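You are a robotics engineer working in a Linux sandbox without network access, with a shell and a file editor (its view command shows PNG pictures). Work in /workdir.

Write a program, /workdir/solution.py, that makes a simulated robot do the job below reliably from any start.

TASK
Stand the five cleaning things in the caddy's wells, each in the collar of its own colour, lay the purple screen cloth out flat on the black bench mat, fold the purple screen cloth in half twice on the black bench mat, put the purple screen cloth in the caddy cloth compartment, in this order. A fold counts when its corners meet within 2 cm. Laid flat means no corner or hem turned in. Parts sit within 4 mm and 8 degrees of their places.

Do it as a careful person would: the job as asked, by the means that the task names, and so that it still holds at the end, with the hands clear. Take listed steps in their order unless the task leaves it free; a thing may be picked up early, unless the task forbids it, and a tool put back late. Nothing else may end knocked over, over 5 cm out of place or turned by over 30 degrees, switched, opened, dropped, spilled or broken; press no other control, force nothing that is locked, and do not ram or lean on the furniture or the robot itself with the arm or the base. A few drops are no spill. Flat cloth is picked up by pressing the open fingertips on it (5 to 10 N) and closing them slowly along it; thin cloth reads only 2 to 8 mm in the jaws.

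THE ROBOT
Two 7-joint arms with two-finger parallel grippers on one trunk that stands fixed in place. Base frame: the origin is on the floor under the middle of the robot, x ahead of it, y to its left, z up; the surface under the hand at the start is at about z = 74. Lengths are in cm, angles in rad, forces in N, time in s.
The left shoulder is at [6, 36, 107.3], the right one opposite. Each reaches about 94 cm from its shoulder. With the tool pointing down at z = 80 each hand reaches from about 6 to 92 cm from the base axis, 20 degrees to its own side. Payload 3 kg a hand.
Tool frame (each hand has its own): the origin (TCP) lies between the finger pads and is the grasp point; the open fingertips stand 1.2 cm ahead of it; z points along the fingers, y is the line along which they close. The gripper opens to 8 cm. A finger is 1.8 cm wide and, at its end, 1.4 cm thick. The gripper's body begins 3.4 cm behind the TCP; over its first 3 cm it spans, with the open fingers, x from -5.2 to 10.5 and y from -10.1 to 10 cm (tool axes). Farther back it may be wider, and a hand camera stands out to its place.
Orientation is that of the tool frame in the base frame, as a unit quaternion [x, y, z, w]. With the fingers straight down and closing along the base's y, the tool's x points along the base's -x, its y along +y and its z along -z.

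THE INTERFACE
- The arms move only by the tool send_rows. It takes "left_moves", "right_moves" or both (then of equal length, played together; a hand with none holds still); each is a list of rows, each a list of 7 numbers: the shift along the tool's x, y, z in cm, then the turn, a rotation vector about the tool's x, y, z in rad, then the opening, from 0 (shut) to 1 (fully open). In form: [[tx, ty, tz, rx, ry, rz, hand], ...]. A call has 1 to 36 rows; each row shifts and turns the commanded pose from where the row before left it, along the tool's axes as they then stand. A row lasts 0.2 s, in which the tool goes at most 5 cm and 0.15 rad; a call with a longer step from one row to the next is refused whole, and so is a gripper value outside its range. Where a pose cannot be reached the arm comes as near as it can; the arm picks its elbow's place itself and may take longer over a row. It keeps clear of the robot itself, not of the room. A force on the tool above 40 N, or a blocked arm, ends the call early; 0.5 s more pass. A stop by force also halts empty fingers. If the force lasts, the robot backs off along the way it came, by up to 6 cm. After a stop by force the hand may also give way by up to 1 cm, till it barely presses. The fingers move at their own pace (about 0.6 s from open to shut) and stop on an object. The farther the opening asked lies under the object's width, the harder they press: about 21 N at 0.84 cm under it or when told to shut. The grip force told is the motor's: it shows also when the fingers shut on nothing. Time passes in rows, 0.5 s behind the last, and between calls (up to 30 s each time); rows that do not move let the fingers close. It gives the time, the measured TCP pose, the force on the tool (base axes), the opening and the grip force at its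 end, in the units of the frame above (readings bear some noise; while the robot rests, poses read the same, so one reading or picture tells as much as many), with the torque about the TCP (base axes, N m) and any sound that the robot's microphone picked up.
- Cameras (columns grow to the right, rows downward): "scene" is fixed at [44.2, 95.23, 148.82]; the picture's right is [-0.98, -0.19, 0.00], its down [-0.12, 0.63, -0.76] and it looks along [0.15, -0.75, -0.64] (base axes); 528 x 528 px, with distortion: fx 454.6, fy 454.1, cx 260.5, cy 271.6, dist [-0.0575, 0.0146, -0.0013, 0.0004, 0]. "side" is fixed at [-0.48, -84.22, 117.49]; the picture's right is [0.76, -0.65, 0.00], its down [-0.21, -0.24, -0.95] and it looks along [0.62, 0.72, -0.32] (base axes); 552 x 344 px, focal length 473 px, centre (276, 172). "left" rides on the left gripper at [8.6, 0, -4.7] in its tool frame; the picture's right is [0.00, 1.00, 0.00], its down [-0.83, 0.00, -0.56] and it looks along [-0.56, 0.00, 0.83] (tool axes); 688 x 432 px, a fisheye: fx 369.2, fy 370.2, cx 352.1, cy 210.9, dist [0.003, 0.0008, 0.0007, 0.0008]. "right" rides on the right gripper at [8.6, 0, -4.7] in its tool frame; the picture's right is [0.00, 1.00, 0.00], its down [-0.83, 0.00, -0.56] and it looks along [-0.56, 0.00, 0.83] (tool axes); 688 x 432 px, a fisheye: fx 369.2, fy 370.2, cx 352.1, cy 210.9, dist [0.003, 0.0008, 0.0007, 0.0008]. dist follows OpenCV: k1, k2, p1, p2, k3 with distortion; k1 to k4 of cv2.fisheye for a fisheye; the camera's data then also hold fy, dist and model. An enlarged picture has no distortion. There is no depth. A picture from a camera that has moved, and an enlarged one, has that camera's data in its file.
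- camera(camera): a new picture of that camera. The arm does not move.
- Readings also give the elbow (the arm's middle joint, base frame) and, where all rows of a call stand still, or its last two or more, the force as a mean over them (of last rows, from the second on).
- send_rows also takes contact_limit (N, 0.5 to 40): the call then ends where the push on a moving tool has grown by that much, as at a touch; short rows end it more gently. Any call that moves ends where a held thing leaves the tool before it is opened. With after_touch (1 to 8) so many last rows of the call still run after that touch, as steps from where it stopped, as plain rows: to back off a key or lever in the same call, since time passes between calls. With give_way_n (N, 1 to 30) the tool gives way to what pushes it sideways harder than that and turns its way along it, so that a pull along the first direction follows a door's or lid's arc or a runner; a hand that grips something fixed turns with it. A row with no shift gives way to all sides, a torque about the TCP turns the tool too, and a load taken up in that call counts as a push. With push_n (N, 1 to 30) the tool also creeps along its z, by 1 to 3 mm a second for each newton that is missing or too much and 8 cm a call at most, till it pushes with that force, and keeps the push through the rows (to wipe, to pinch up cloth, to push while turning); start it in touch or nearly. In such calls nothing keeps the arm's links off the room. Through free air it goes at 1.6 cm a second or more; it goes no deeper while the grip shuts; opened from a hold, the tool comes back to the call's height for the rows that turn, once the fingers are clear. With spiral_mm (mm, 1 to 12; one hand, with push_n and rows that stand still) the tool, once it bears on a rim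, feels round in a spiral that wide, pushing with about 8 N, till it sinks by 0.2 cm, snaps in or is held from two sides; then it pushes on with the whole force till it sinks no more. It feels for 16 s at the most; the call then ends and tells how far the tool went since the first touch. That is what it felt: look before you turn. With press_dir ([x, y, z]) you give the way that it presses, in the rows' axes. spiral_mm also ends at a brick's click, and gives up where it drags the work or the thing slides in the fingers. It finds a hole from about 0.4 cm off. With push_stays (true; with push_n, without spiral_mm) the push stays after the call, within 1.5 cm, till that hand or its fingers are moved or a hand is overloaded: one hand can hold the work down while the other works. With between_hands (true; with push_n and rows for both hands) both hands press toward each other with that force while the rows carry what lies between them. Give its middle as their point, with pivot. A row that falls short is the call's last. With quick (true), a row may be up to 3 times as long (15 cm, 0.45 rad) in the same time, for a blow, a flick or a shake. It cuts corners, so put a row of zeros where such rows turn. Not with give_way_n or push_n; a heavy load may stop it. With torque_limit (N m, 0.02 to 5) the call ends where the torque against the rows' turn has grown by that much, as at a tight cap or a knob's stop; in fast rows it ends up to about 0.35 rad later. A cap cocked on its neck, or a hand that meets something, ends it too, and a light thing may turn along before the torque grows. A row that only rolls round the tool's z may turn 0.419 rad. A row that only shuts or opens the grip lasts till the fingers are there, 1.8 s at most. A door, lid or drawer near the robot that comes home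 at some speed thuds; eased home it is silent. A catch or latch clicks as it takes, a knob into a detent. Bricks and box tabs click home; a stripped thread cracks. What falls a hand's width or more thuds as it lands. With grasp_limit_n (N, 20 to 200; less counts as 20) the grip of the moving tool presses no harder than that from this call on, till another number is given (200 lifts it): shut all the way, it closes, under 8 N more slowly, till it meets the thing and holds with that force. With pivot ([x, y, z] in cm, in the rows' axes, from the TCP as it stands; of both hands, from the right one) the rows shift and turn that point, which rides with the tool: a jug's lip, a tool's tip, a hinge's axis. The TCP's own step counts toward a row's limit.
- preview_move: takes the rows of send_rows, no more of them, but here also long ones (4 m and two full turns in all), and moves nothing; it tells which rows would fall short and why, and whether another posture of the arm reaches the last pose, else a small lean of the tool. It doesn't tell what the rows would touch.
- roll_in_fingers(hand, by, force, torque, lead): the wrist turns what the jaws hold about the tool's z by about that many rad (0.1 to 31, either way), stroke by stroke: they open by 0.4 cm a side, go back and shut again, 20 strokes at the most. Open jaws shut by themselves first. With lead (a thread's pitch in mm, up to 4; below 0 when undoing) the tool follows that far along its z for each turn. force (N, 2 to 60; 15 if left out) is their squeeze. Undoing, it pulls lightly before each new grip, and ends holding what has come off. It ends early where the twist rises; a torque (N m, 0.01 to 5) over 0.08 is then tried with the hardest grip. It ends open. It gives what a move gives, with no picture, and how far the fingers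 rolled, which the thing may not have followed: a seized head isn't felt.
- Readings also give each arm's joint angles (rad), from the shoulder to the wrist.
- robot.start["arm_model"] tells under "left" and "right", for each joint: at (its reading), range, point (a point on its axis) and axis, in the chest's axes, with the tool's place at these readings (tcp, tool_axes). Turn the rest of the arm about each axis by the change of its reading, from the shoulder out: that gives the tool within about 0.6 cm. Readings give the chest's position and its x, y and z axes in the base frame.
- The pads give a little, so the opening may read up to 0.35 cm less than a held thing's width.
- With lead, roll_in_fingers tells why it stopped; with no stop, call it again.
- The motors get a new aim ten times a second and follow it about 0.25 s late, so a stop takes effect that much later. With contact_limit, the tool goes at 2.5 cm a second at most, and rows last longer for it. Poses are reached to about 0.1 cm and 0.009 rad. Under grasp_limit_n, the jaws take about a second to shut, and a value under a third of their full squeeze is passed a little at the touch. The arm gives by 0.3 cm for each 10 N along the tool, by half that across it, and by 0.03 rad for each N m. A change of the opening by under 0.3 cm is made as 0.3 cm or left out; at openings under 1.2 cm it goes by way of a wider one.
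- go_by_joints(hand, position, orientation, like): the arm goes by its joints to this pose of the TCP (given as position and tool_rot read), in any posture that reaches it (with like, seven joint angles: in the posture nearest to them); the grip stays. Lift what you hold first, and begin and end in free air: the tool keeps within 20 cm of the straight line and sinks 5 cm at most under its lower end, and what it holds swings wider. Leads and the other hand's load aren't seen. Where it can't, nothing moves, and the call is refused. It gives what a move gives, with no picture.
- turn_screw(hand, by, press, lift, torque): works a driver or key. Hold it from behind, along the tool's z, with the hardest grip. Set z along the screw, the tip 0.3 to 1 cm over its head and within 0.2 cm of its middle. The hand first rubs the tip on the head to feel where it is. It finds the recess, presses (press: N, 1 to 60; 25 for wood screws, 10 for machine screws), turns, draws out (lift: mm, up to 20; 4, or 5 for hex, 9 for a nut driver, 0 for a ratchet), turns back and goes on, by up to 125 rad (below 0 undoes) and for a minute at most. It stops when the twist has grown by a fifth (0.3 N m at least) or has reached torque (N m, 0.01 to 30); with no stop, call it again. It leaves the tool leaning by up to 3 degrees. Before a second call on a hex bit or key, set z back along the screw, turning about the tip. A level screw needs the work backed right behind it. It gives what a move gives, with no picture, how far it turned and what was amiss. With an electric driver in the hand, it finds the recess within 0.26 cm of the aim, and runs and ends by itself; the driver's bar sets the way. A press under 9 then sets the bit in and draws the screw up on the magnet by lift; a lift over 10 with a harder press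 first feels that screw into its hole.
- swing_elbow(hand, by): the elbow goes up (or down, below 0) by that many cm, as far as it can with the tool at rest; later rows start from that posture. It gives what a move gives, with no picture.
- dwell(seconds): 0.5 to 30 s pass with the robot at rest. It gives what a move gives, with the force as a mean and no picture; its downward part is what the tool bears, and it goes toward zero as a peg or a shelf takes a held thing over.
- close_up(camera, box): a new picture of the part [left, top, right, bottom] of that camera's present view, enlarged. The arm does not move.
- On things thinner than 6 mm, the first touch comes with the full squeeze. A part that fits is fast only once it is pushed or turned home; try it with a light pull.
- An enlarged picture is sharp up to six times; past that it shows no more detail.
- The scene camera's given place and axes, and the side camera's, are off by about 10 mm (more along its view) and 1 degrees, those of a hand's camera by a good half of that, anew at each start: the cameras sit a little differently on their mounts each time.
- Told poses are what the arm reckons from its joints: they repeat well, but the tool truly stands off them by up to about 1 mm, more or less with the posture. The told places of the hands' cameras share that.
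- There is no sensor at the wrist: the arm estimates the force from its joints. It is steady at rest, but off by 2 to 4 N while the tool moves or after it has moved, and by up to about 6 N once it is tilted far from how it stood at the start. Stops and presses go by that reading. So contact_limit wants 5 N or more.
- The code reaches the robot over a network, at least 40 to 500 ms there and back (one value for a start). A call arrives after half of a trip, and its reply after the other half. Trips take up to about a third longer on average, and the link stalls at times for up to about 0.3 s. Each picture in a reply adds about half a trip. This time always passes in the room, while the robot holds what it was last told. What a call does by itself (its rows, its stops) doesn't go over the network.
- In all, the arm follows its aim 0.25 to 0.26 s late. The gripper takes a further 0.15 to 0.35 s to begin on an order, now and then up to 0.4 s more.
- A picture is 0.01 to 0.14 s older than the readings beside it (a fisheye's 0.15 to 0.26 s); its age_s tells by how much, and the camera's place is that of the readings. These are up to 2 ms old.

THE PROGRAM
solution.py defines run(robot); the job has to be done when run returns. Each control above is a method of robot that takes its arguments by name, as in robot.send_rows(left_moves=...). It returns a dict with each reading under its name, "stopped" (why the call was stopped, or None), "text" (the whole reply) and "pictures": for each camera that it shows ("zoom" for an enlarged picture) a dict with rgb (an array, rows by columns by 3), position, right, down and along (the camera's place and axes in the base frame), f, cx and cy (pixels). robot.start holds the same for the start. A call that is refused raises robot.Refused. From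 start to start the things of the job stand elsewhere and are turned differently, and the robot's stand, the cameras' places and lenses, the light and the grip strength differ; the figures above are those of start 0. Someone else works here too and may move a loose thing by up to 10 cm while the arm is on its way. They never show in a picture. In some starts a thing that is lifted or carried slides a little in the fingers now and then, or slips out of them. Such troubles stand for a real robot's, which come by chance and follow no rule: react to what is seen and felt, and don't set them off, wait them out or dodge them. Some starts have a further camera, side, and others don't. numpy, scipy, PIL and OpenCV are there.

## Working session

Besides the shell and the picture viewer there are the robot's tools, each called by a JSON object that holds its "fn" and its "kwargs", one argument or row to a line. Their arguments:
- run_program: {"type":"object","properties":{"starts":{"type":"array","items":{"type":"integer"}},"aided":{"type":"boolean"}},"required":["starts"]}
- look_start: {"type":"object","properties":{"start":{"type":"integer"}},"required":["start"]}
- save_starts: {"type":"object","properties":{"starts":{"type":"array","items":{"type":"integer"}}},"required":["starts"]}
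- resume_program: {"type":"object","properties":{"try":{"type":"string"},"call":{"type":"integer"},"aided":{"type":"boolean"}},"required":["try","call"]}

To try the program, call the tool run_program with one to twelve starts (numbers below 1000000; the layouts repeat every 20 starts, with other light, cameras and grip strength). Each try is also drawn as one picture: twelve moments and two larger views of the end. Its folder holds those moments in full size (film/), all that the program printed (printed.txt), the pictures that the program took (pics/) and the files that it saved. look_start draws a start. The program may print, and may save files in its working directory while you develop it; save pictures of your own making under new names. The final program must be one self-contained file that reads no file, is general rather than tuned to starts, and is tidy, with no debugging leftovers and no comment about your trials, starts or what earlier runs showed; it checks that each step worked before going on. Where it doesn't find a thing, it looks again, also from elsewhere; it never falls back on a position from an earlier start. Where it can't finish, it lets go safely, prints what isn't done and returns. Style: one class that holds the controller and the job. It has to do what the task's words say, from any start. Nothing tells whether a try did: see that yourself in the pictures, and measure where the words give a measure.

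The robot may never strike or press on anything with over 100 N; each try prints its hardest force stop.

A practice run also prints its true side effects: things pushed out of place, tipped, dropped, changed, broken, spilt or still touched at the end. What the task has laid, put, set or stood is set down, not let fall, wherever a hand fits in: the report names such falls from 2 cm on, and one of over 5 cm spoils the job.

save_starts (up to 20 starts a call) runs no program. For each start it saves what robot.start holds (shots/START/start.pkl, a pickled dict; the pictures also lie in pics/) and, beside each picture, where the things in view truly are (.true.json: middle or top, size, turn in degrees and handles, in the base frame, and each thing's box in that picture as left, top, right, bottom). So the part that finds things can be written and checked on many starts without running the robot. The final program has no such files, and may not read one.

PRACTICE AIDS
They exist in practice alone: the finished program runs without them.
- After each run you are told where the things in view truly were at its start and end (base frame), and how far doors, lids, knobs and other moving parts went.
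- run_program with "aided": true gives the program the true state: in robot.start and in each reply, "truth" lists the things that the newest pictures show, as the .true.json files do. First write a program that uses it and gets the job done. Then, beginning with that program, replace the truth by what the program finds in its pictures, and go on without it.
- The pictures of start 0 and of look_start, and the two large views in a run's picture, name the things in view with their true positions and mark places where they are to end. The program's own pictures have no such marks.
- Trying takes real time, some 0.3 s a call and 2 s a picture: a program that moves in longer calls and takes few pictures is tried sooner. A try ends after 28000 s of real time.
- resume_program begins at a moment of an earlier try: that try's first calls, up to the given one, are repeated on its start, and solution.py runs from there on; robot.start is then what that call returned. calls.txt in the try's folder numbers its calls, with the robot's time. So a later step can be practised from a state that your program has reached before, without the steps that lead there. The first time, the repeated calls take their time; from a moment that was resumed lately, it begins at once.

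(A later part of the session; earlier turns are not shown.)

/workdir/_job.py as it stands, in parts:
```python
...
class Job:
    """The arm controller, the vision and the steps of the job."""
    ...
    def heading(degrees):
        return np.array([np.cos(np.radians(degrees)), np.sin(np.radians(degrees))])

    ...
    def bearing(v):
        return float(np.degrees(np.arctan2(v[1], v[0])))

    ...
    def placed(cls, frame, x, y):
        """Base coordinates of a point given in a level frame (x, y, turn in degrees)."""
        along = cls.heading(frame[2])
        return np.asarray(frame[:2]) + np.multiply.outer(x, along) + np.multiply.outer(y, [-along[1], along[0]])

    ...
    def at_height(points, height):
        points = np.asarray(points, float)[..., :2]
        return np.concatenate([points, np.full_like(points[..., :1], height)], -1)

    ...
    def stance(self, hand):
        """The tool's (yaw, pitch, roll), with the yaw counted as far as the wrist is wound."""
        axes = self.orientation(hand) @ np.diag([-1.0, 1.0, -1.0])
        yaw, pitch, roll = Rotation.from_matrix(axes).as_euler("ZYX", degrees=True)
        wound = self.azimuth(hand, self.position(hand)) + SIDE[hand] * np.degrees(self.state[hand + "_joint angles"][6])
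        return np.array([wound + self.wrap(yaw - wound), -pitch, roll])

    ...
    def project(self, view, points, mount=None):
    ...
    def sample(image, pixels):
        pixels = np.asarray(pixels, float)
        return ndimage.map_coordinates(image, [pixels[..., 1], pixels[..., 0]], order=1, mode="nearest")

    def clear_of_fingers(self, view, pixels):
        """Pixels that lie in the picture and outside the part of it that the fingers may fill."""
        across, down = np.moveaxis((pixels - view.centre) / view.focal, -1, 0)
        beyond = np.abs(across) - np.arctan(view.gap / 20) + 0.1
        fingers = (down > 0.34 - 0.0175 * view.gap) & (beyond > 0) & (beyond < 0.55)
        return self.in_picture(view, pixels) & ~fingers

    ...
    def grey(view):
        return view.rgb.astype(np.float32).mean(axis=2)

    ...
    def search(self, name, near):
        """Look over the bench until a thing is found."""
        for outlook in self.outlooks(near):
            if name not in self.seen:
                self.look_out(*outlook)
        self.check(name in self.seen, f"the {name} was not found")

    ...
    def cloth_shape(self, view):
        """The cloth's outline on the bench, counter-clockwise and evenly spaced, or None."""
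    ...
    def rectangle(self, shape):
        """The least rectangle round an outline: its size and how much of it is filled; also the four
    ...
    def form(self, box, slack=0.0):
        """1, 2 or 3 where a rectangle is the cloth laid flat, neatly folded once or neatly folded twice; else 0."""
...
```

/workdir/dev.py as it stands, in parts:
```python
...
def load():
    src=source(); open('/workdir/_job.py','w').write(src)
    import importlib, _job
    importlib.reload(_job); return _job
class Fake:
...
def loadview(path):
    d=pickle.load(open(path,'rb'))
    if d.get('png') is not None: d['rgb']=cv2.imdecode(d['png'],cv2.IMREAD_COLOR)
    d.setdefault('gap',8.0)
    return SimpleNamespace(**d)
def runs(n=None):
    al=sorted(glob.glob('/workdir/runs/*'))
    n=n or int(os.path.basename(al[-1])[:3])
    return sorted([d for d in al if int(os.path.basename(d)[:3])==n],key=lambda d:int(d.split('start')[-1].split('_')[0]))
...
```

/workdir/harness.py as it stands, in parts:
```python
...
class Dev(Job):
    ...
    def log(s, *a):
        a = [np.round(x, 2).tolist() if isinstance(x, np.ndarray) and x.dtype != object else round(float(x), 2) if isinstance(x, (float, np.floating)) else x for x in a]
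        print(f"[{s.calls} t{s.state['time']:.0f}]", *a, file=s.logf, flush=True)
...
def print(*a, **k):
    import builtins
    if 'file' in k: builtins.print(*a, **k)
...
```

View /workdir/v/a.png

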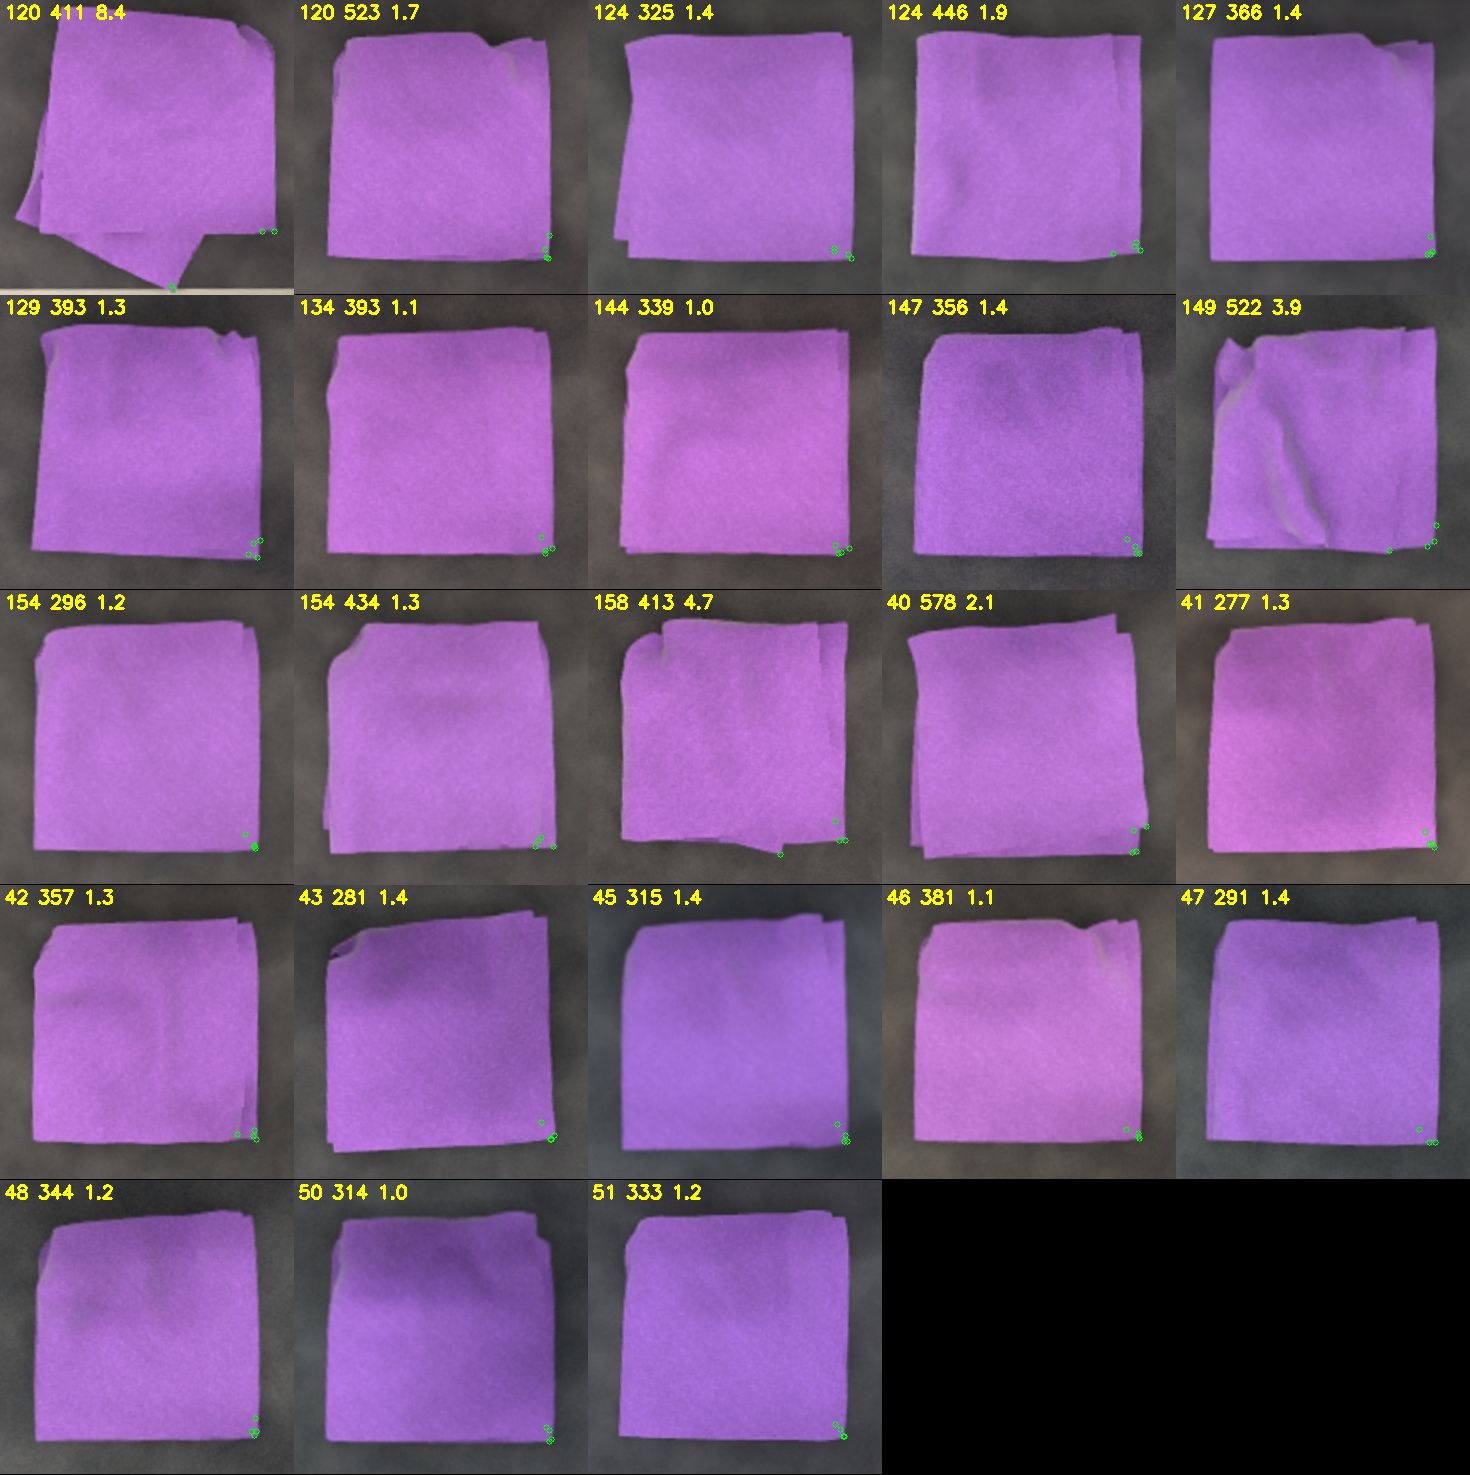

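```bash
cd /workdir; cat rk.py; cat > pf.py <<'EOF'
# packet features
from dev import *
import re
from scipy import ndimage
J=load()
for n in map(int,sys.argv[1].split(',')):
  for d in runs(n):
    st=d.split('start')[-1]
    fs={int(re.match(r'v(\d+)',os.path.basename(f)).group(1)):f for f in glob.glob(d+'/v[0-9]*.pkl')}
    if not os.path.exists(d+'/log.txt'): continue
    LL=open(d+'/log.txt').read().split('\n'); want=False
    for l in LL:
        if 'FOLD_AGAIN done' in l or 'STOW done' in l: want=l.split()[2]
        if want and 'BOX' in l:
            c0=int(l[1:].split()[0]); v=loadview(fs[max(c for c in fs if c<=c0)])
            j=J.Job(Fake(0)); j.mount,j.mat,j.balance=v.mount,v.mat,v.balance
            sh=j.cloth_shape(v); b=j.rectangle(sh)
            off=sh.points-b.middle; out=[]
            for way in (-b.inward,-b.leftward,b.inward,b.leftward):
                t=off@[-way[1],way[0]]; h=off@way; k=(np.abs(t)<6.3)&(h>0)
                p=np.polyfit(t[k],h[k],1); r=h[k]-np.polyval(p,t[k])
                out.append('%.2f/%+.1f'%(np.ptp(r),np.degrees(p[0])))
            g=np.stack(np.meshgrid(np.arange(-6.5,5,0.25),np.arange(-5.5,6.5,0.25)),-1)
            pix=j.project(v,j.at_height(b.middle+g@np.array([b.inward,b.leftward]),74.3))
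            shade=np.log(j.sample(cv2.GaussianBlur(j.grey(v),(0,0),1.5),pix)+5)
            gr=np.hypot(*np.gradient(shade,0.25))
            mm=re.search(r'd \[.*, ([\d.]+)\]',l)
            print(n,st,c0,want[:4],mm and mm[1],'F',j.form(b),np.round(b.size,1),round(b.filled,3),'near,right,far,left',*out,'rough %.2f %.2f'%tuple(np.percentile(gr,[90,98])))
            want=False
EOF
python3 pf.py 51,53,55,57
```

```text
from dev import *
from tools import sheet
import re
J=load(); ims=[];lab=[]
for n in map(int,sys.argv[1].split(',')):
  for d in runs(n):
    if len(sys.argv)>2 and d.split('start')[-1] not in sys.argv[2].split(','): continue
    for l in open(d+'/log.txt'):
        m=re.match(r'\[(\d+) t\d+\]\s+HEMS lower ([-\d.]+) bare ([-\d.]+)',l)
        if not m: continue
        v=loadview(d+f'/v{int(m[1]):03d}_right.pkl'); j=J.Job(Fake(0)); j.mount,j.mat,j.balance=v.mount,v.mat,v.balance
        c=np.array(v.state['right_position'][:2])-[1,0]; half=np.array([6,7]); k=24
        im,seen=j.from_above(v,v.rgb,c-half,c+half,1/k,74.1); im=np.ascontiguousarray(im[::-1,::-1])
        im=np.clip(im*(225/np.percentile(im[...,2],97)),0,255).astype(np.uint8)
        ims.append(im); lab.append(f"{d.split('start')[-1]}/{m[1]} lo {m[2]} bare {m[3]}")
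sheet(ims[:16],4,'v/a.png',1.0,lab[:16])
51 23 280 FOLD 16.2 F 0 [23.5 21.4] 0.671 near,right,far,left 4.35/-36.9 7.54/+32.5 4.69/-16.3 2.41/+22.1 rough 0.11 0.65
51 25 282 FOLD 14.3 F 0 [21.3 20.2] 0.749 near,right,far,left 4.79/-15.6 6.44/+21.1 5.34/-18.5 2.40/+19.9 rough 0.09 0.61
51 28 277 FOLD 1.1 F 3 [16.4 16.2] 0.954 near,right,far,left 0.25/-1.1 0.19/-0.3 0.31/-3.0 0.34/+2.5 rough 0.07 0.09
51 28 295 STOW 1.1 F 3 [16.6 16.5] 0.949 near,right,far,left 0.53/+2.7 0.19/+0.1 0.25/+0.4 0.25/-1.6 rough 0.07 0.09
51 33 272 FOLD 19.6 F 0 [23.1 21.2] 0.686 near,right,far,left 4.21/-34.7 6.61/+29.5 4.09/-12.6 1.93/+19.6 rough 0.31 0.64
51 36 315 FOLD 0.9 F 3 [16.6 16.3] 0.954 near,right,far,left 0.17/+0.1 0.24/-0.3 0.22/-2.5 0.49/+1.4 rough 0.06 0.08
51 36 333 STOW 1.3 F 3 [16.7 17.1] 0.94 near,right,far,left 0.52/+0.7 0.22/+0.7 0.31/-0.7 0.26/-3.8 rough 0.06 0.09
51 39 276 FOLD 20.6 F 0 [23.  22.7] 0.689 near,right,far,left 4.80/-22.6 6.83/+26.0 3.15/-13.3 0.59/+22.9 rough 0.16 0.44
53 6 32 FOLD 19.9 F 0 [20.3 23.3] 0.738 near,right,far,left 4.50/+3.5 5.17/+15.0 3.31/-21.1 2.21/+32.1 rough 0.15 0.50
55 40 578 FOLD 2.1 F 0 [17.2 17. ] 0.913 near,right,far,left 0.17/+0.4 0.27/-3.3 0.40/-2.3 0.61/+4.0 rough 0.06 0.08
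55 40 597 STOW 2.4 F 0 [17.1 19. ] 0.865 near,right,far,left 0.30/+5.0 1.25/+7.7 0.44/+0.4 0.22/-0.7 rough 0.06 0.07
55 41 277 FOLD 1.3 F 3 [16.7 16.5] 0.943 near,right,far,left 0.23/-0.5 0.22/+0.2 0.36/-2.4 0.28/+3.8 rough 0.08 0.11
55 41 297 STOW 1.1 F 3 [16.6 16.6] 0.943 near,right,far,left 0.70/+3.3 0.18/-0.1 0.21/+0.9 0.35/-4.3 rough 0.06 0.09
55 42 357 FOLD 1.3 F 3 [16.3 16.3] 0.946 near,right,far,left 0.31/-0.0 0.24/+0.8 0.17/-2.0 0.65/+1.8 rough 0.08 0.11
55 42 375 STOW 0.9 F 3 [16.4 16.6] 0.941 near,right,far,left 0.58/+2.2 0.17/-0.2 0.21/+0.2 0.26/-3.2 rough 0.05 0.07
55 43 281 FOLD 1.4 F 3 [16.8 16.5] 0.926 near,right,far,left 0.17/-0.4 0.17/+1.2 0.69/-5.2 0.66/+3.4 rough 0.09 0.13
55 43 299 STOW 0.9 F 3 [16.5 16.7] 0.941 near,right,far,left 0.52/+3.6 0.23/-0.1 0.15/+0.3 0.67/-5.4 rough 0.08 0.11
55 45 315 FOLD 1.4 F 3 [17.  16.4] 0.941 near,right,far,left 0.27/+0.4 0.17/-0.3 0.45/-2.6 0.62/+2.8 rough 0.06 0.08
55 45 333 STOW 1.3 F 3 [16.7 16.4] 0.96 near,right,far,left 0.43/+3.1 0.18/+0.7 0.30/-1.2 0.35/-1.1 rough 0.06 0.08
55 46 381 FOLD 1.1 F 3 [16.  16.4] 0.965 near,right,far,left 0.20/-0.1 0.27/-0.6 0.58/+0.2 0.29/+2.4 rough 0.06 0.09
55 46 400 STOW 1.5 F 3 [16.7 16.4] 0.954 near,right,far,left 0.29/+2.6 0.28/+0.8 0.02/-0.0 0.25/-1.8 rough 0.07 0.10
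55 47 291 FOLD 1.4 F 3 [16.6 16.8] 0.936 near,right,far,left 0.25/+1.7 0.13/+0.1 0.63/+0.5 0.28/+3.1 rough 0.08 0.11
55 47 311 STOW 1.1 F 3 [16.8 16.6] 0.949 near,right,far,left 0.39/+2.3 0.24/+0.5 0.17/-0.3 0.25/-1.1 rough 0.07 0.09
55 48 344 FOLD 1.2 F 3 [16.4 16.3] 0.938 near,right,far,left 0.20/+0.7 0.27/-0.5 0.33/-3.8 0.63/+3.9 rough 0.08 0.11
55 48 363 STOW 0.8 F 3 [16.4 17.2] 0.925 near,right,far,left 0.93/+3.1 0.22/+1.1 0.23/-0.4 0.24/-5.1 rough 0.07 0.10
55 50 314 FOLD 1.0 F 3 [16.6 16.6] 0.933 near,right,far,left 0.00/-0.0 0.74/-1.6 0.45/-2.6 0.43/+2.9 rough 0.11 0.15
55 50 331 STOW 0.7 F 3 [16.7 16.7] 0.952 near,right,far,left 0.30/+1.8 0.18/+0.1 0.30/-0.7 0.14/-1.5 rough 0.09 0.12
55 51 333 FOLD 1.2 F 3 [16.6 16.4] 0.948 near,right,far,left 0.20/-0.0 0.17/-0.7 0.17/-3.1 0.36/+1.4 rough 0.07 0.10
55 51 353 STOW 0.9 F 3 [16.4 16.8] 0.952 near,right,far,left 0.45/+0.7 0.25/-0.9 0.17/-1.2 0.20/-3.7 rough 0.06 0.08
57 120 411 FOLD 8.4 F 0 [19.8 18.4] 0.783 near,right,far,left 4.08/-10.7 4.96/+4.0 1.49/-2.2 0.57/-1.5 rough 0.07 0.17
57 120 523 FOLD 1.7 F 3 [16.5 16. ] 0.943 near,right,far,left 0.24/+0.0 0.19/-1.3 0.91/+1.4 0.33/+1.8 rough 0.06 0.09
57 120 543 STOW 1.8 F 0 [16.6 17.7] 0.923 near,right,far,left 0.40/+0.5 0.25/+1.3 0.42/-2.3 0.22/-3.2 rough 0.06 0.08
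57 124 325 FOLD 1.4 F 0 [16.5 17.3] 0.923 near,right,far,left 0.17/+1.0 0.29/-0.9 0.28/-0.6 0.78/+5.9 rough 0.06 0.08
57 124 446 FOLD 1.9 F 3 [16.4 16.4] 0.958 near,right,far,left 0.43/-0.2 0.16/-1.2 0.53/+0.5 0.17/+0.2 rough 0.07 0.12
57 124 465 STOW 1.6 F 3 [16.6 16.6] 0.957 near,right,far,left 0.26/+2.5 0.31/+0.9 0.22/-0.0 0.37/-0.6 rough 0.08 0.14
57 127 366 FOLD 1.4 F 3 [16.2 16.2] 0.973 near,right,far,left 0.01/-0.0 0.29/-0.9 0.72/+2.4 0.17/+0.6 rough 0.06 0.09
57 127 386 STOW 1.0 F 3 [16.6 16.8] 0.961 near,right,far,left 0.22/+1.2 0.20/+0.1 0.34/-0.8 0.25/-1.0 rough 0.05 0.07
57 129 393 FOLD 1.3 F 3 [16.7 16.5] 0.936 near,right,far,left 0.17/+0.2 0.20/-2.8 0.57/+0.6 0.50/+1.5 rough 0.07 0.09
57 129 412 STOW 1.8 F 0 [16.1 17.8] 0.936 near,right,far,left 0.20/+1.6 0.18/+2.9 0.17/-0.1 1.06/+2.3 rough 0.07 0.09
57 134 393 FOLD 1.1 F 3 [16.3 16.4] 0.952 near,right,far,left 0.12/+0.1 0.27/-1.8 0.16/-2.3 0.55/+1.0 rough 0.06 0.08
57 134 412 STOW 1.0 F 3 [16.5 17. ] 0.944 near,right,far,left 0.49/+1.1 0.21/+0.8 0.22/-0.6 0.26/-3.7 rough 0.06 0.08
57 144 339 FOLD 1.0 F 3 [16.4 16.4] 0.946 near,right,far,left 0.16/+0.7 0.00/-0.2 0.33/-1.3 0.57/+2.2 rough 0.07 0.10
57 144 358 STOW 0.9 F 3 [16.5 16.5] 0.957 near,right,far,left 0.46/+2.1 0.19/+0.6 0.20/+0.0 0.19/-1.4 rough 0.06 0.08
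57 147 356 FOLD 1.4 F 3 [16.6 16.5] 0.934 near,right,far,left 0.19/-0.2 0.19/-0.9 0.44/-3.0 0.45/+3.5 rough 0.08 0.11
57 147 375 STOW 1.2 F 3 [16.6 16.4] 0.945 near,right,far,left 0.85/+5.0 0.21/+1.2 0.20/+0.3 0.45/-4.6 rough 0.09 0.14
57 149 522 FOLD 3.9 F 3 [16.1 16.6] 0.927 near,right,far,left 0.48/+1.0 0.27/-0.6 0.74/-5.6 0.29/+2.2 rough 0.14 0.28
57 149 541 STOW 2.0 F 3 [16.5 16.5] 0.941 near,right,far,left 0.54/+0.7 0.16/+0.4 0.16/+0.1 0.64/-6.0 rough 0.15 0.27
57 154 296 FOLD 1.2 F 3 [16.6 16.2] 0.966 near,right,far,left 0.20/+0.7 0.11/-0.1 0.27/-2.4 0.26/+1.1 rough 0.06 0.07
57 154 315 STOW 1.9 F 0 [17.9 17.1] 0.898 near,right,far,left 1.30/+7.9 0.15/+1.6 0.89/-1.6 0.44/-1.7 rough 0.06 0.09
57 154 434 FOLD 1.3 F 3 [16.5 16.7] 0.937 near,right,far,left 0.17/-0.1 0.20/-1.8 1.42/-2.5 0.97/+3.9 rough 0.07 0.09
57 154 453 STOW 1.5 F 3 [16.7 17.1] 0.94 near,right,far,left 0.34/+2.3 0.21/+0.6 0.26/-2.5 0.27/-2.2 rough 0.07 0.10
57 158 413 FOLD 4.7 F 3 [16.6 16.3] 0.919 near,right,far,left 0.88/+1.3 0.16/-1.2 1.03/-1.1 0.52/-1.1 rough 0.07 0.10
57 158 432 STOW 5.3 F 0 [16.2 17.8] 0.912 near,right,far,left 0.16/+0.2 1.41/+3.6 0.00/-0.0 0.48/-4.5 rough 0.07 0.09
```

```bash
cd /workdir; cat > hm.py <<'EOF'
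from dev import *
from tools import sheet
import re
from scipy import ndimage
J=load(); ims=[];lab=[]
def hems(j,view,point,inward,across):
    depth=np.arange(-2.0,5.5,0.04)
    pixels=j.project(view,j.at_height(j.placed([*point,j.bearing(inward)],*np.meshgrid(depth,across)),74.1))
    tint=j.sample(j.tint(view,J.PURPLE),pixels).mean(0)
    lower=depth[np.argmax(tint>0.3*np.percentile(tint,80))]
    groove=ndimage.gaussian_filter(np.log(j.sample(j.grey(view),pixels)+5),(0.7,1.8),order=(0,2))
    lines=depth[np.argmax(groove*(np.abs(depth-lower-2.1)<1.8),axis=1)]
    upper=np.median(lines)
    return lower,upper-lower,np.mean(np.abs(lines-upper)<0.3),j.clear_of_fingers(view,pixels).mean()
for n in map(int,sys.argv[1].split(',')):
  for d in runs(n):
    LL=open(d+'/log.txt').read().split('\n')
    for i,l in enumerate(LL):
        m=re.match(r'\[(\d+) t\d+\]\s+HEMS lower ([-\d.]+) bare ([-\d.]+)',l)
        if not m: continue
        v=loadview(d+f'/v{int(m[1]):03d}_right.pkl'); j=J.Job(Fake(0)); j.mount,j.mat,j.balance=v.mount,v.mat,v.balance
        j.state.update(v.state); yaw=j.stance('right')[0]; inward=j.heading(yaw)
        hem=np.array(v.state['right_position'][:2])-4*inward
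        out=[hems(j,v,hem,inward,np.linspace(c-w,c+w,15)) for c,w in ((-2.8,.8),(0,1.4),(2.8,.8))]
        nx=[x for x in LL[i+1:i+3] if 'pinch' in x]
        print(d.split('start')[-1],m[1],' | '.join('%.2f b%.2f q%.1f'%o[:3] for o in out),nx[0].split(']')[1] if nx else '')
EOF
python3 hm.py 55,57
```

```text
40 558 0.16 b2.28 q0.7 | 0.12 b1.76 q1.0 | 0.08 b1.52 q1.0  pinch ok l 0.19 22.1 r 0.3 9.3
41 257 0.48 b2.00 q0.9 | 0.48 b1.88 q0.9 | 0.32 b1.72 q1.0  pinch ok l 0.17 36.5 r 0.28 37.2
42 337 0.36 b1.84 q1.0 | 0.48 b1.92 q1.0 | 0.28 b2.12 q1.0  pinch ok l 0.15 43.2 r 0.23 43.4
43 261 0.12 b1.88 q0.8 | 0.16 b1.24 q1.0 | 0.04 b1.20 q1.0  pinch ok l 0.12 38.5 r 0.32 38.8
45 293 0.16 b2.28 q1.0 | 0.20 b2.08 q1.0 | 0.24 b1.80 q1.0  pinch ok l 0.18 23.7 r 0.22 38.1
46 361 0.20 b2.20 q0.9 | 0.16 b1.56 q1.0 | 0.00 b1.96 q1.0  pinch ok l 0.16 41.4 r 0.23 42.2
47 262 0.04 b0.76 q1.0 | 0.08 b0.88 q1.0 | 0.08 b0.76 q1.0 
47 271 0.16 b1.48 q1.0 | 0.24 b1.88 q0.8 | 0.20 b2.60 q0.7  pinch ok l 0.18 35.1 r 0.28 12.6
48 315 0.40 b0.92 q1.0 | 0.40 b0.92 q1.0 | 0.28 b1.04 q1.0 
48 322 0.24 b1.28 q1.0 | 0.20 b1.44 q1.0 | -0.04 b1.48 q0.9  pinch ok l 0.18 43.1 r 0.25 42.5
49 580 0.24 b1.36 q1.0 | 0.44 b1.36 q1.0 | 0.24 b1.48 q1.0 
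50 295 0.44 b1.60 q1.0 | 0.52 b1.72 q1.0 | 0.28 b2.16 q0.9  pinch ok l 0.2 21.2 r 0.29 21.3
51 312 0.24 b1.88 q1.0 | 0.20 b2.00 q1.0 | 0.12 b1.96 q1.0  pinch ok l 0.2 4.9 r 0.4 8.1
120 391 0.08 b0.76 q1.0 | 0.12 b1.00 q0.9 | 0.12 b0.52 q1.0  pinch ok l 0.33 11.3 r 0.15 36.3
120 503 0.04 b2.20 q0.5 | 0.12 b1.44 q1.0 | 0.08 b1.20 q1.0  pinch ok l 0.18 35.9 r 0.3 35.6
124 305 0.36 b1.12 q1.0 | 0.32 b0.84 q0.8 | 0.32 b0.72 q1.0  pinch ok l 0.35 40.7 r 0.26 40.6
124 411 0.00 b0.60 q1.0 | -0.04 b0.84 q1.0 | -0.04 b0.84 q1.0 
124 419 0.08 b0.72 q1.0 | 0.12 b0.84 q1.0 | 0.12 b0.92 q1.0 
124 426 0.04 b1.84 q1.0 | 0.04 b2.04 q1.0 | 0.00 b1.56 q1.0  pinch ok l 0.19 41.1 r 0.22 26.1
127 346 0.32 b1.76 q0.9 | 0.32 b1.40 q1.0 | 0.24 b2.08 q1.0  pinch ok l 0.22 17.8 r 0.27 36.3
129 372 0.36 b0.96 q1.0 | 0.32 b1.28 q1.0 | 0.28 b1.52 q0.9  pinch ok l 0.19 22.4 r 0.29 4.9
134 373 0.32 b1.76 q0.9 | 0.32 b1.68 q1.0 | 0.24 b1.28 q1.0  pinch ok l 0.19 35.8 r 0.26 35.8
144 303 0.28 b0.40 q1.0 | 0.24 b0.48 q1.0 | 0.24 b0.44 q1.0 
144 310 0.08 b0.40 q1.0 | 0.04 b0.44 q1.0 | 0.00 b0.48 q1.0 
144 317 0.08 b0.88 q1.0 | 0.00 b1.04 q1.0 | -0.04 b0.84 q1.0  pinch ok l 0.2 8.5 r 0.34 22.1
147 335 0.76 b1.48 q1.0 | 0.68 b1.72 q1.0 | 0.52 b1.96 q1.0 
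149 278 0.48 b0.84 q1.0 | 0.32 b1.08 q1.0 | 0.32 b0.80 q1.0  pinch FAILED l 0.18 23.3 r 0.0 18.0
149 502 0.32 b2.12 q1.0 | 0.76 b1.60 q0.8 | 0.60 b1.88 q0.8  pinch ok l 0.18 23.0 r 0.22 22.9
154 276 0.32 b1.44 q1.0 | 0.16 b1.68 q1.0 | 0.16 b1.20 q1.0  pinch ok l 0.18 5.7 r 0.26 37.5
154 414 0.00 b1.44 q1.0 | -0.04 b1.20 q0.8 | -0.04 b0.72 q1.0  pinch ok l 0.18 36.9 r 0.22 26.3
158 385 0.24 b0.80 q1.0 | 0.28 b0.80 q1.0 | 0.24 b0.56 q1.0 
158 392 -0.04 b2.36 q1.0 | 0.00 b2.56 q1.0 | -0.04 b2.36 q1.0 
```

```bash
cd /workdir; python3 seq.py 57 2>/dev/null | cut -c1-900; for s in 138 140; do echo "== $s"; sed -n '/STOCK_CADDY/,$p' runs/057_start$s/log.txt | cut -c1-190; done
```

```text
start120 | 251:B0(0.19) 12/0.4 toss 36/0.3 hold_across s32.3 23/0.1 hold_along s23.5 | 309:B0(0.7) draw_back lay | 321:B0(0.86) take_hem s28.6 | 350:B0(0.74) draw_back lay | 362:B1(1.0) smooth | 368:B1(1.0) fold_once | 384:B2(0.52)d0.6 fold_again | 411:B0(0.29) 37/1.1 hold_across s37.1 24/0.2 hold_along s26.8 | 461:B0(0.8) draw_back lay | 472:B1(0.99) smooth | 480:B1(0.99) fold_once | 496:B2(0.5)d0.7 fold_again | 523:B3(0.25)d1.7 | 530:B3(0.25)d1.7 stow | 543:B0(0.27) stock_caddy DONE1207 END1207
start124 | 169:B0(0.18) 5/0.5 toss 36/0.3 hold_across s37.9 26/0.4 hold_along s27.9 | 232:B0(0.66) draw_back lay | 243:B0(0.9) take_hem s28.3 | 270:B0(0.79) draw_back lay | 281:B1(1.0) fold_once | 297:B2(0.5)d0.2 fold_again | 325:B0(0.27) 40/0.3 hold_across s39.7 29/0.2 hold_along s28.4 | 376:B0(0.77) draw_back lay | 387:B1(1.0) fold_once | 403:B2(0.5)d0.7 fold_again | 446:B3(0.26)d1.9 | 452:B3(0.26)d1.9 stow | 465:B3(0.26)d1.6 stock_caddy DONE1050 END1050
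start127 | 248:B0(0.19) 5/0.2 toss 39/0.4 hold_across s38.9 29/0.4 hold_along s28.4 | 311:B0(0.76) draw_back lay | 322:B1(0.99) fold_once | 338:B2(0.5)d0.4 fold_again | 366:B3(0.26)d1.4 | 374:B3(0.26)d1.4 stow | 386:B3(0.27)d1.0 stock_caddy DONE922 END922
start129 | 211:B0(0.16) 2/0.2 toss pf pf 24/0.4 !not_lie_free | 260:B0(0.24) 2/0.2 toss 35/0.1 pf hold_across s39.3 28/0.3 hold_along s28.4 | 330:B0(0.76) draw_back lay | 342:B0(0.99) smooth | 347:B1(0.99) fold_once | 364:B2(0.51)d1.2 fold_again | 393:B3(0.25)d1.3 | 399:B3(0.25)d1.3 stow | 412:B0(0.26) stock_caddy DONE883 END883
start134 | 276:B0(0.18) 12/0.4 toss 37/0.4 hold_across s38.3 28/0.1 hold_along s28.4 | 339:B0(0.75) draw_back lay | 350:B1(1.0) fold_once | 366:B2(0.5)d0.3 fold_again | 393:B3(0.26)d1.1 | 399:B3(0.26)d1.1 stow | 412:B3(0.26)d1.0 stock_caddy DONE880 END880
start138 | 241:B0(0.2) 14/9.1 toss 28/9.6 !not_lie_free | 270:B0(0.35) 31/0.3 !not_lie_free | 288:B0(0.35) 5/0.3 toss LOST 18/0.3 !not_lie_free | 323:B0(0.23) 4/0.3 toss 33/2.0 pf hold_across LOST s35.4 !on_the_way | 374:B0(0.37) 23/0.8 !not_lie_free | 392:B0(0.2) 5/0.4 toss 25/7.1 !not_lie_free | 426:B0(0.28) 4/0.1 toss 37/0.7 pf hold_across s29.6 !by_opposite_corners | 482:B0(0.35) 22/4.4 !not_lie_free | 502:B0(0.26) 3/0.6 toss 32/0.3 !not_lie_free | 531:B0(0.44) 36/1.6 hold_across s39.3 22/0.5 hold_along s25.3 | 582:B0(0.62) draw_back lay | 593:B0(0.77) 36/0.6 hold_across s34.2 23/2.6 hold_along s28.3 | 646:B0(0.45) END1506
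start140 | 294:B0(0.19) 11/0.3 toss 36/0.2 hold_across s31.2 !by_opposite_corners | 333:B0(0.5) 15/0.4 toss 32/1.5 !not_lie_free | 367:B0(0.35) 27/7.8 !not_lie_free | 386:B0(0.37) 9/6.1 toss 34/0.2 hold_across s27.0 !by_opposite_corners | 428:B0(0.37) 39/0.4 pf hold_across s39.7 24/0.2 hold_along s25.5 | 489:B0(0.72) draw_back lay | 500:B0(0.91) take_hem s28.4 | 529:B0(0.75) draw_back lay | 540:B0(1.0) smooth | 549:B0(1.0) smooth | 556:B0(1.0) pf take_hem s22.4 !of_a_hem | 590:B0(0.27) END1505
start144 | 190:B0(0.18) 8/0.3 toss pf pf 37/0.2 hold_across s35.1 28/0.1 hold_along s28.3 | 267:B0(0.72) draw_back lay | 279:B1(0.98) fold_once | 295:B2(0.5)d0.4 fold_again | 339:B3(0.27)d1.0 | 346:B3(0.27)d1.0 stow | 358:B3(0.26)d0.9 stock_caddy DONE846 END846
start147 | 241:B0(0.19) 10/0.3 toss 39/0.3 hold_across s39.8 29/0.1 hold_along s28.4 | 300:B0(0.76) draw_back lay | 311:B1(1.0) fold_once | 328:B2(0.51)d0.5 LOST fold_again | 356:B3(0.26)d1.4 | 363:B3(0.26)d1.4 stow | 375:B3(0.25)d1.2 stock_caddy DONE910 END910
start149 | 181:B0(0.16) 0/1.1 toss 33/0.3 hold_across s36.9 25/0.2 hold_along s25.1 | 243:B0(0.8) draw_back lay | 254:B1(0.99) fold_once | 270:B2(0.5)d0.7 pf !not_be_pinched | 293:B0(0.45) 30/0.4 !not_lie_free | 314:B0(0.4) 26/0.4 !not_lie_free | 334:B0(0.33) 33/0.2 !not_lie_free | 353:B0(0.34) 8/0.3 toss 40/0.1 hold_across s38.7 25/0.5 hold_along s26.8 | 419:B0(0.65) draw_back lay | 430:B0(0.8) take_hem s28.3 | 457:B0(0.76) draw_back lay | 469:B0(0.99) smooth | 476:B1(0.99) LOST fold_once | 494:B2(0.5)d0.4 fold_again | 522:B3(0.25)d3.9 | 528:B3(0.25)d3.9 stow | 541:B3(0.26)d2.0 stock_caddy DONE1359 END1359
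start154 | 170:B0(0.18) 8/0.3 toss pf 36/0.2 hold_across s37.6 29/0.2 hold_along s28.5 | 242:B0(0.75) draw_back lay | 253:B1(0.98) fold_once | 269:B2(0.5)d0.5 fold_again | 296:B3(0.26)d1.2 | 302:B3(0.26)d1.2 stow | 315:B0(0.26) 6/4.3 toss 42/0.1 hold_across s39.9 27/0.3 hold_along s28.4 | 380:B0(0.82) draw_back lay | 391:B1(1.0) fold_once | 407:B2(0.5)d0.7 fold_again | 434:B3(0.26)d1.3 | 440:B3(0.26)d1.3 stow | 453:B3(0.26)d1.5 stock_caddy DONE1060 END1060
start158 | 249:B0(0.2) 12/0.2 toss 36/0.1 hold_across s36.7 29/0.1 hold_along s28.3 | 310:B0(0.72) draw_back lay | 321:B0(0.96) take_hem s28.4 | 349:B0(0.74) draw_back lay | 361:B1(1.0) fold_once | 377:B2(0.52)d0.6 LOST fold_again | 413:B3(0.25)d4.7 | 419:B3(0.25)d4.7 stow | 432:B0(0.25) stock_caddy DONE965 END965
== 138
[238 t454] STOCK_CADDY done
[241 t460] BOX 0 at [63.7, -41.8] size [13.2, 20.6] fill 0.68 gaps [1.0, 2.8, 0.3, 0.2] | open 0.2 top 80.8 d [5.9, 6.0, 9.6, 10.0, 14.9, 19.0] z 77.3
[251 t492]   trailing [53.4, -18.7] 95 0.8 dist 14.5 err 9.1
[251 t492] TOSS done
[264 t523]   trailing [63.1, -16.3] 94 1.1 dist 28.1 err 9.6
[264 t523] TROUBLE the opposite corner did not lie free
[270 t536] BOX 0 at [54.6, -30.4] size [16.7, 30.4] fill 0.67 gaps [0.6, 1.9, 0.7, 1.9] | open 0.35 top 78.4 d [3.2, 3.8, 18.5, 18.6, 21.4, 21.6] z 74.4
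[270 t536]   best ([46.4, -15.5], 1.3, 0.14, 'err', 4.6) 4
[282 t572]   trailing [61.7, -13.7] 102 1.8 dist 30.6 err 0.3
[282 t572] TROUBLE the opposite corner did not lie free
[288 t585] BOX 0 at [57.7, -30.1] size [15.3, 33.3] fill 0.68 gaps [1.1, 0.2, 1.9, 0.8] | open 0.35 top 79.5 d [4.2, 10.0, 12.8, 19.0, 21.5, 31.3] z 75.1
[288 t585]   best None 4
[296 t607] pinch ok r 0.27 10.9
[303 t625]   trailing [62.2, -8.8] 58 2.9 dist 5.3 err 0.3
[303 t625] TOSS done
[310 t639] STOP stopped in row 9 (right hand): the held thing left the tool; the commanded pose is now the measured one
[317 t657]   trailing [51.1, -27.4] 90 3.5 dist 17.9 err 0.3
[317 t657] TROUBLE the opposite corner did not lie free
[323 t671] BOX 0 at [55.9, -38.4] size [19.9, 16.4] fill 0.64 gaps [0.2, 0.8, 0.8, 1.2] | open 0.23 top 79.4 d [2.1, 9.0, 10.9, 12.3, 20.3, 21.9] z 75.3
[323 t671]   best None 5
[333 t702]   trailing [64.9, -15.6] 99 1.6 dist 4.0 err 0.3
[333 t702] TOSS done
[347 t734]   trailing [51.7, -11.6] 80 2.6 dist 33.0 err 2.0
[354 t749] pinch FAILED l 0.0 22.6
[363 t769] HOLD_ACROSS done
[366 t782] STOP stopped in row 10 (left hand): the held thing left the tool; the commanded pose is now the measured one
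[366 t782]   stretch 35.44 0.04 0.2
[368 t790] TROUBLE the cloth was lost on the way
[374 t803] BOX 0 at [56.4, -16.1] size [34.3, 23.2] fill 0.45 gaps [0.9, 4.0, 2.0, 3.4] | open 0.37 top 79.0 d [6.1, 21.4, 26.9, 28.7, 29.2, 31.4] z 77.0
[374 t803]   best ([47.3, -23.9], 1.6, 0.1, 'err', 0.9) 4
[386 t837]   trailing [53.7, -21.3] 90 3.5 dist 23.1 err 0.8
[386 t837] TROUBLE the opposite corner did not lie free
[392 t850] BOX 0 at [56.9, -33.4] size [12.3, 25.4] fill 0.58 gaps [1.7, 0.1, 0.8, 0.4] | open 0.2 top 80.2 d [3.3, 7.8, 18.2, 21.0, 24.3, 26.7] z 77.0
[392 t850]   best None 4
[400 t876] pinch ok r 0.2 28.7
[407 t894]   trailing [63.9, -16.5] 50 3.1 dist 5.0 err 0.4
[407 t894] TOSS done
[420 t926]   trailing [57.9, -18.8] 122 2.2 dist 25.3 err 7.1
[420 t926] TROUBLE the opposite corner did not lie free
[426 t939] BOX 0 at [55.7, -32.8] size [15.4, 28.3] fill 0.6 gaps [1.8, 1.5, 1.4, 1.5] | open 0.28 top 78.6 d [3.7, 5.6, 8.6, 15.2, 20.1, 23.5] z 75.4
[426 t939]   best None 5
[434 t964] pinch ok r 0.27 5.7
[441 t981]   trailing [62.3, -13.5] 100 1.3 dist 4.3 err 0.1
[441 t981] TOSS done
[455 t1014]   trailing [70.8, -9.8] 90 3.5 dist 36.6 err 0.7
[462 t1028] pinch FAILED l 0.0 22.6
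[472 t1050] HOLD_ACROSS done
[474 t1059]   stretch 29.6 0.24 0.22
[474 t1059] TROUBLE the cloth was not held by opposite corners
[482 t1076] BOX 0 at [54.9, -0.2] size [14.3, 35.7] fill 0.68 gaps [2.1, 0.4, 3.2, 2.5] | open 0.35 top 79.2 d [3.2, 11.9, 13.8, 19.8, 21.9, 33.5] z 74.9
[482 t1076]   best ([48.0, 9.1], 2.4, 0.09, 'err', 7.3) 5
[496 t1108]   trailing [57.1, -21.7] 106 2.0 dist 22.4 err 4.4
[496 t1108] TROUBLE the opposite corner did not lie free
[502 t1121] BOX 0 at [56.6, -34.4] size [14.0, 25.2] fill 0.69 gaps [1.3, 1.4, 1.4, 2.4] | open 0.26 top 78.9 d [5.5, 7.2, 10.0, 12.7, 17.7, 18.0] z 75.0
[502 t1121]   best None 5
[512 t1152]   trailing [63.0, -12.7] 119 2.5 dist 3.4 err 0.6
[512 t1152] TOSS done
[525 t1185]   trailing [55.2, -11.7] 92 1.3 dist 32.5 err 0.3
[525 t1185] TROUBLE the opposite corner did not lie free
[531 t1198] BOX 0 at [56.5, -29.9] size [30.3, 21.8] fill 0.65 gaps [0.4, 3.2, 0.6, 2.7] | open 0.44 top 78.8 d [10.5, 14.3, 18.7, 24.4, 25.1, 32.1] z 77.7
[531 t1198]   best ([55.0, -11.5], 1.2, 0.12, 'err', 0.5) 6
[544 t1232]   trailing [60.3, -8.4] 90 3.5 dist 35.6 err 1.6
[551 t1246] HOLD_ACROSS done
[555 t1262]   stretch 39.33 0.21 0.22
[563 t1279]   trailing [59.5, -3.5] 104 2.1 dist 22.5 err 0.5
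[570 t1298] HOLD_ALONG done
[572 t1306]   stretch 25.33 0.22 0.21
[582 t1329] BOX 0 at [52.5, -0.5] size [24.7, 26.4] fill 0.91 gaps [0.2, 0.3, 2.0, 0.4] | open 0.62 top 76.2 d [16.9, 21.1, 22.5, 25.4, 29.1, 31.7] z 76.2
[590 t1349] DRAW_BACK done
[590 t1349] LAY done
[593 t1356] BOX 0 at [63.4, 0.1] size [33.1, 25.7] fill 0.92 gaps [0.8, 0.0, 2.3, 0.2] | open 0.77 top 76.0 d [16.5, 20.7, 28.5, 29.9, 33.9, 35.1] z 75.7
[593 t1356]   best ([48.4, 12.6], 1.5, 0.09, 'err', 0.4) 4
[607 t1390]   trailing [52.7, -8.6] 90 3.5 dist 35.7 err 0.6
[614 t1403] HOLD_ACROSS done
[617 t1417]   stretch 34.28 0.2 0.2
[625 t1433]   trailing [58.0, -0.8] 90 3.5 dist 23.4 err 2.6
[632 t1451] HOLD_ALONG done
[635 t1462]   stretch 28.39 0.22 0.2
[646 t1487] BOX 0 at [49.3, 2.5] size [17.9, 26.4] fill 0.84 gaps [0.3, 0.2, 0.4, 0.1] | open 0.45 top 78.0 d [20.4, 21.3, 23.2, 25.6, 27.6, 35.2] z 74.1
[653 t1506] File "solution.py", line 232, in send | return self.call("send_rows", **{h + "_moves": r for h, r in rows.items()}, **options)["stopped"] | File "solution.py", line 1594, in call
[653 t1506] END
== 140
[291 t653] STOCK_CADDY done
[294 t659] BOX 0 at [66.4, -39.9] size [14.2, 18.5] fill 0.72 gaps [1.0, 1.5, 2.5, 2.2] | open 0.19 top 81.5 d [7.1, 7.1, 7.8, 9.1, 11.6, 15.9] z 76.5
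[304 t694]   trailing [65.0, -22.5] 88 0.9 dist 10.7 err 0.3
[304 t694] TOSS done
[316 t730]   trailing [58.6, -8.6] 92 1.1 dist 35.6 err 0.2
[323 t746] HOLD_ACROSS done
[325 t756]   stretch 31.24 0.2 0.2
[325 t756] TROUBLE the cloth was not held by opposite corners
[333 t775] BOX 0 at [58.5, -1.5] size [17.7, 39.1] fill 0.73 gaps [1.9, 0.2, 0.8, 2.9] | open 0.5 top 77.4 d [7.0, 15.3, 16.7, 21.0, 22.0, 37.2] z 76.1
[333 t775]   best None 6
[341 t804] pinch ok r 0.31 26.8
[348 t825]   trailing [51.3, -11.3] 102 1.7 dist 15.0 err 0.4
[348 t825] TOSS done
[361 t861]   trailing [62.6, -12.1] 85 2.0 dist 32.2 err 1.5
[361 t861] TROUBLE the opposite corner did not lie free
[367 t876] BOX 0 at [57.4, -28.5] size [14.5, 32.3] fill 0.75 gaps [0.2, 1.4, 0.2, 0.5] | open 0.35 top 78.2 d [1.9, 2.6, 23.1, 23.2, 24.4, 24.6] z 74.9
[367 t876]   best ([48.2, -14.4], 1.5, 0.1, 'err', 11.6) 5
[380 t916]   trailing [68.6, -19.3] 104 1.8 dist 26.9 err 7.8
[380 t916] TROUBLE the opposite corner did not lie free
[386 t931] BOX 0 at [57.0, -30.8] size [17.1, 30.4] fill 0.72 gaps [1.3, 0.3, 0.9, 0.7] | open 0.37 top 78.3 d [7.5, 7.8, 16.2, 17.9, 19.4, 20.7] z 74.5
[386 t931]   best None 5
[396 t962]   trailing [57.4, -14.2] 106 1.7 dist 9.3 err 6.1
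[396 t962] TOSS done
[409 t997]   trailing [55.4, -10.6] 86 1.3 dist 33.5 err 0.2
[416 t1013] HOLD_ACROSS done
[420 t1023]   stretch 27.09 0.19 0.22
[420 t1023] TROUBLE the cloth was not held by opposite corners
[428 t1042] BOX 0 at [58.7, 0.8] size [14.1, 37.6] fill 0.7 gaps [2.7, 0.5, 3.2, 0.0] | open 0.37 top 76.8 d [7.8, 8.2, 15.4, 21.7, 28.8, 36.2] z 76.8
[428 t1042]   best ([58.0, 20.0], 1.1, 0.14, 'err', 0.4) 4
[442 t1082]   trailing [54.5, -5.0] 84 2.2 dist 39.2 err 0.4
[449 t1099] pinch FAILED l 0.0 21.6
[458 t1123] HOLD_ACROSS done
[461 t1139]   stretch 39.79 0.31 0.2
[468 t1156]   trailing [59.9, -1.9] 106 2.6 dist 23.9 err 0.2
[475 t1171] HOLD_ALONG done
[478 t1181]   stretch 25.51 0.17 0.2
[489 t1209] BOX 0 at [52.5, -0.6] size [26.4, 30.0] fill 0.86 gaps [0.4, 0.1, 0.1, 1.0] | open 0.72 top 76.5 d [24.3, 25.4, 27.2, 27.3, 35.7, 37.3] z 74.1
[497 t1229] DRAW_BACK done
[497 t1229] LAY done
[500 t1235] BOX 0 at [62.0, -1.5] size [33.9, 30.7] fill 0.88 gaps [1.3, 0.5, 0.4, 1.0] | open 0.91 top 76.1 d [27.7, 28.4, 29.7, 31.0, 37.7, 44.4] z 75.4
[500 t1235]   best ([46.4, -18.0], 1.3, 0.06, 'err', 0.3) 5
[516 t1275] TAKE_HEM done
[518 t1283]   stretch 28.45 0.2 0.2
[529 t1310] BOX 0 at [52.3, -2.7] size [23.8, 32.2] fill 0.95 gaps [0.0, 0.3, 1.2, 0.2] | open 0.75 top 75.9 d [25.0, 26.3, 29.2, 29.7, 37.4, 40.6] z 74.4
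[537 t1331] DRAW_BACK done
[537 t1331] LAY done
[540 t1338] BOX 0 at [61.8, -2.4] size [32.7, 32.0] fill 0.97 gaps [0.2, 0.5, 1.6, 0.5] | open 1.0 top 74.8 d [29.7, 30.0, 30.7, 31.4, 41.4, 44.6] z 74.8
[544 t1355] SMOOTH done
[549 t1366] BOX 0 at [61.8, -2.4] size [32.5, 32.1] fill 0.97 gaps [0.2, 0.5, 1.7, 0.4] | open 1.0 top 74.8 d [29.7, 30.0, 30.7, 31.4, 41.4, 44.6] z 74.8
[553 t1382] SMOOTH done
[556 t1390] BOX 0 at [61.8, -2.4] size [32.8, 32.0] fill 0.96 gaps [0.3, 0.6, 1.6, 0.5] | open 1.0 top 74.8 d [29.7, 30.1, 30.7, 31.4, 41.5, 44.6] z 74.8
[556 t1390]   best ([45.9, -17.7], 1.2, 0.05, 'err', 0.4) 5
[570 t1429] pinch FAILED l 0.0 20.8
[580 t1456] TAKE_HEM done
[582 t1460]   stretch 22.47 0.24 0.2
[582 t1460] TROUBLE the cloth was not held by the ends of a hem
[590 t1479] BOX 0 at [60.8, -1.6] size [11.1, 30.7] fill 0.8 gaps [1.2, 1.3, 0.4, 2.4] | open 0.27 top 79.4 d [0.9, 3.1, 26.7, 26.8, 28.0, 28.1] z 76.8
[590 t1479]   best ([54.2, 10.9], 1.2, 0.19, 'err', 5.5) 4
[599 t1505] File "solution.py", line 260, in repose | return not self.call(name, **arguments)["stopped"] | File "solution.py", line 1594, in call | if s.state['time'] > getattr(s, 'cap', 125
[599 t1505] END
```

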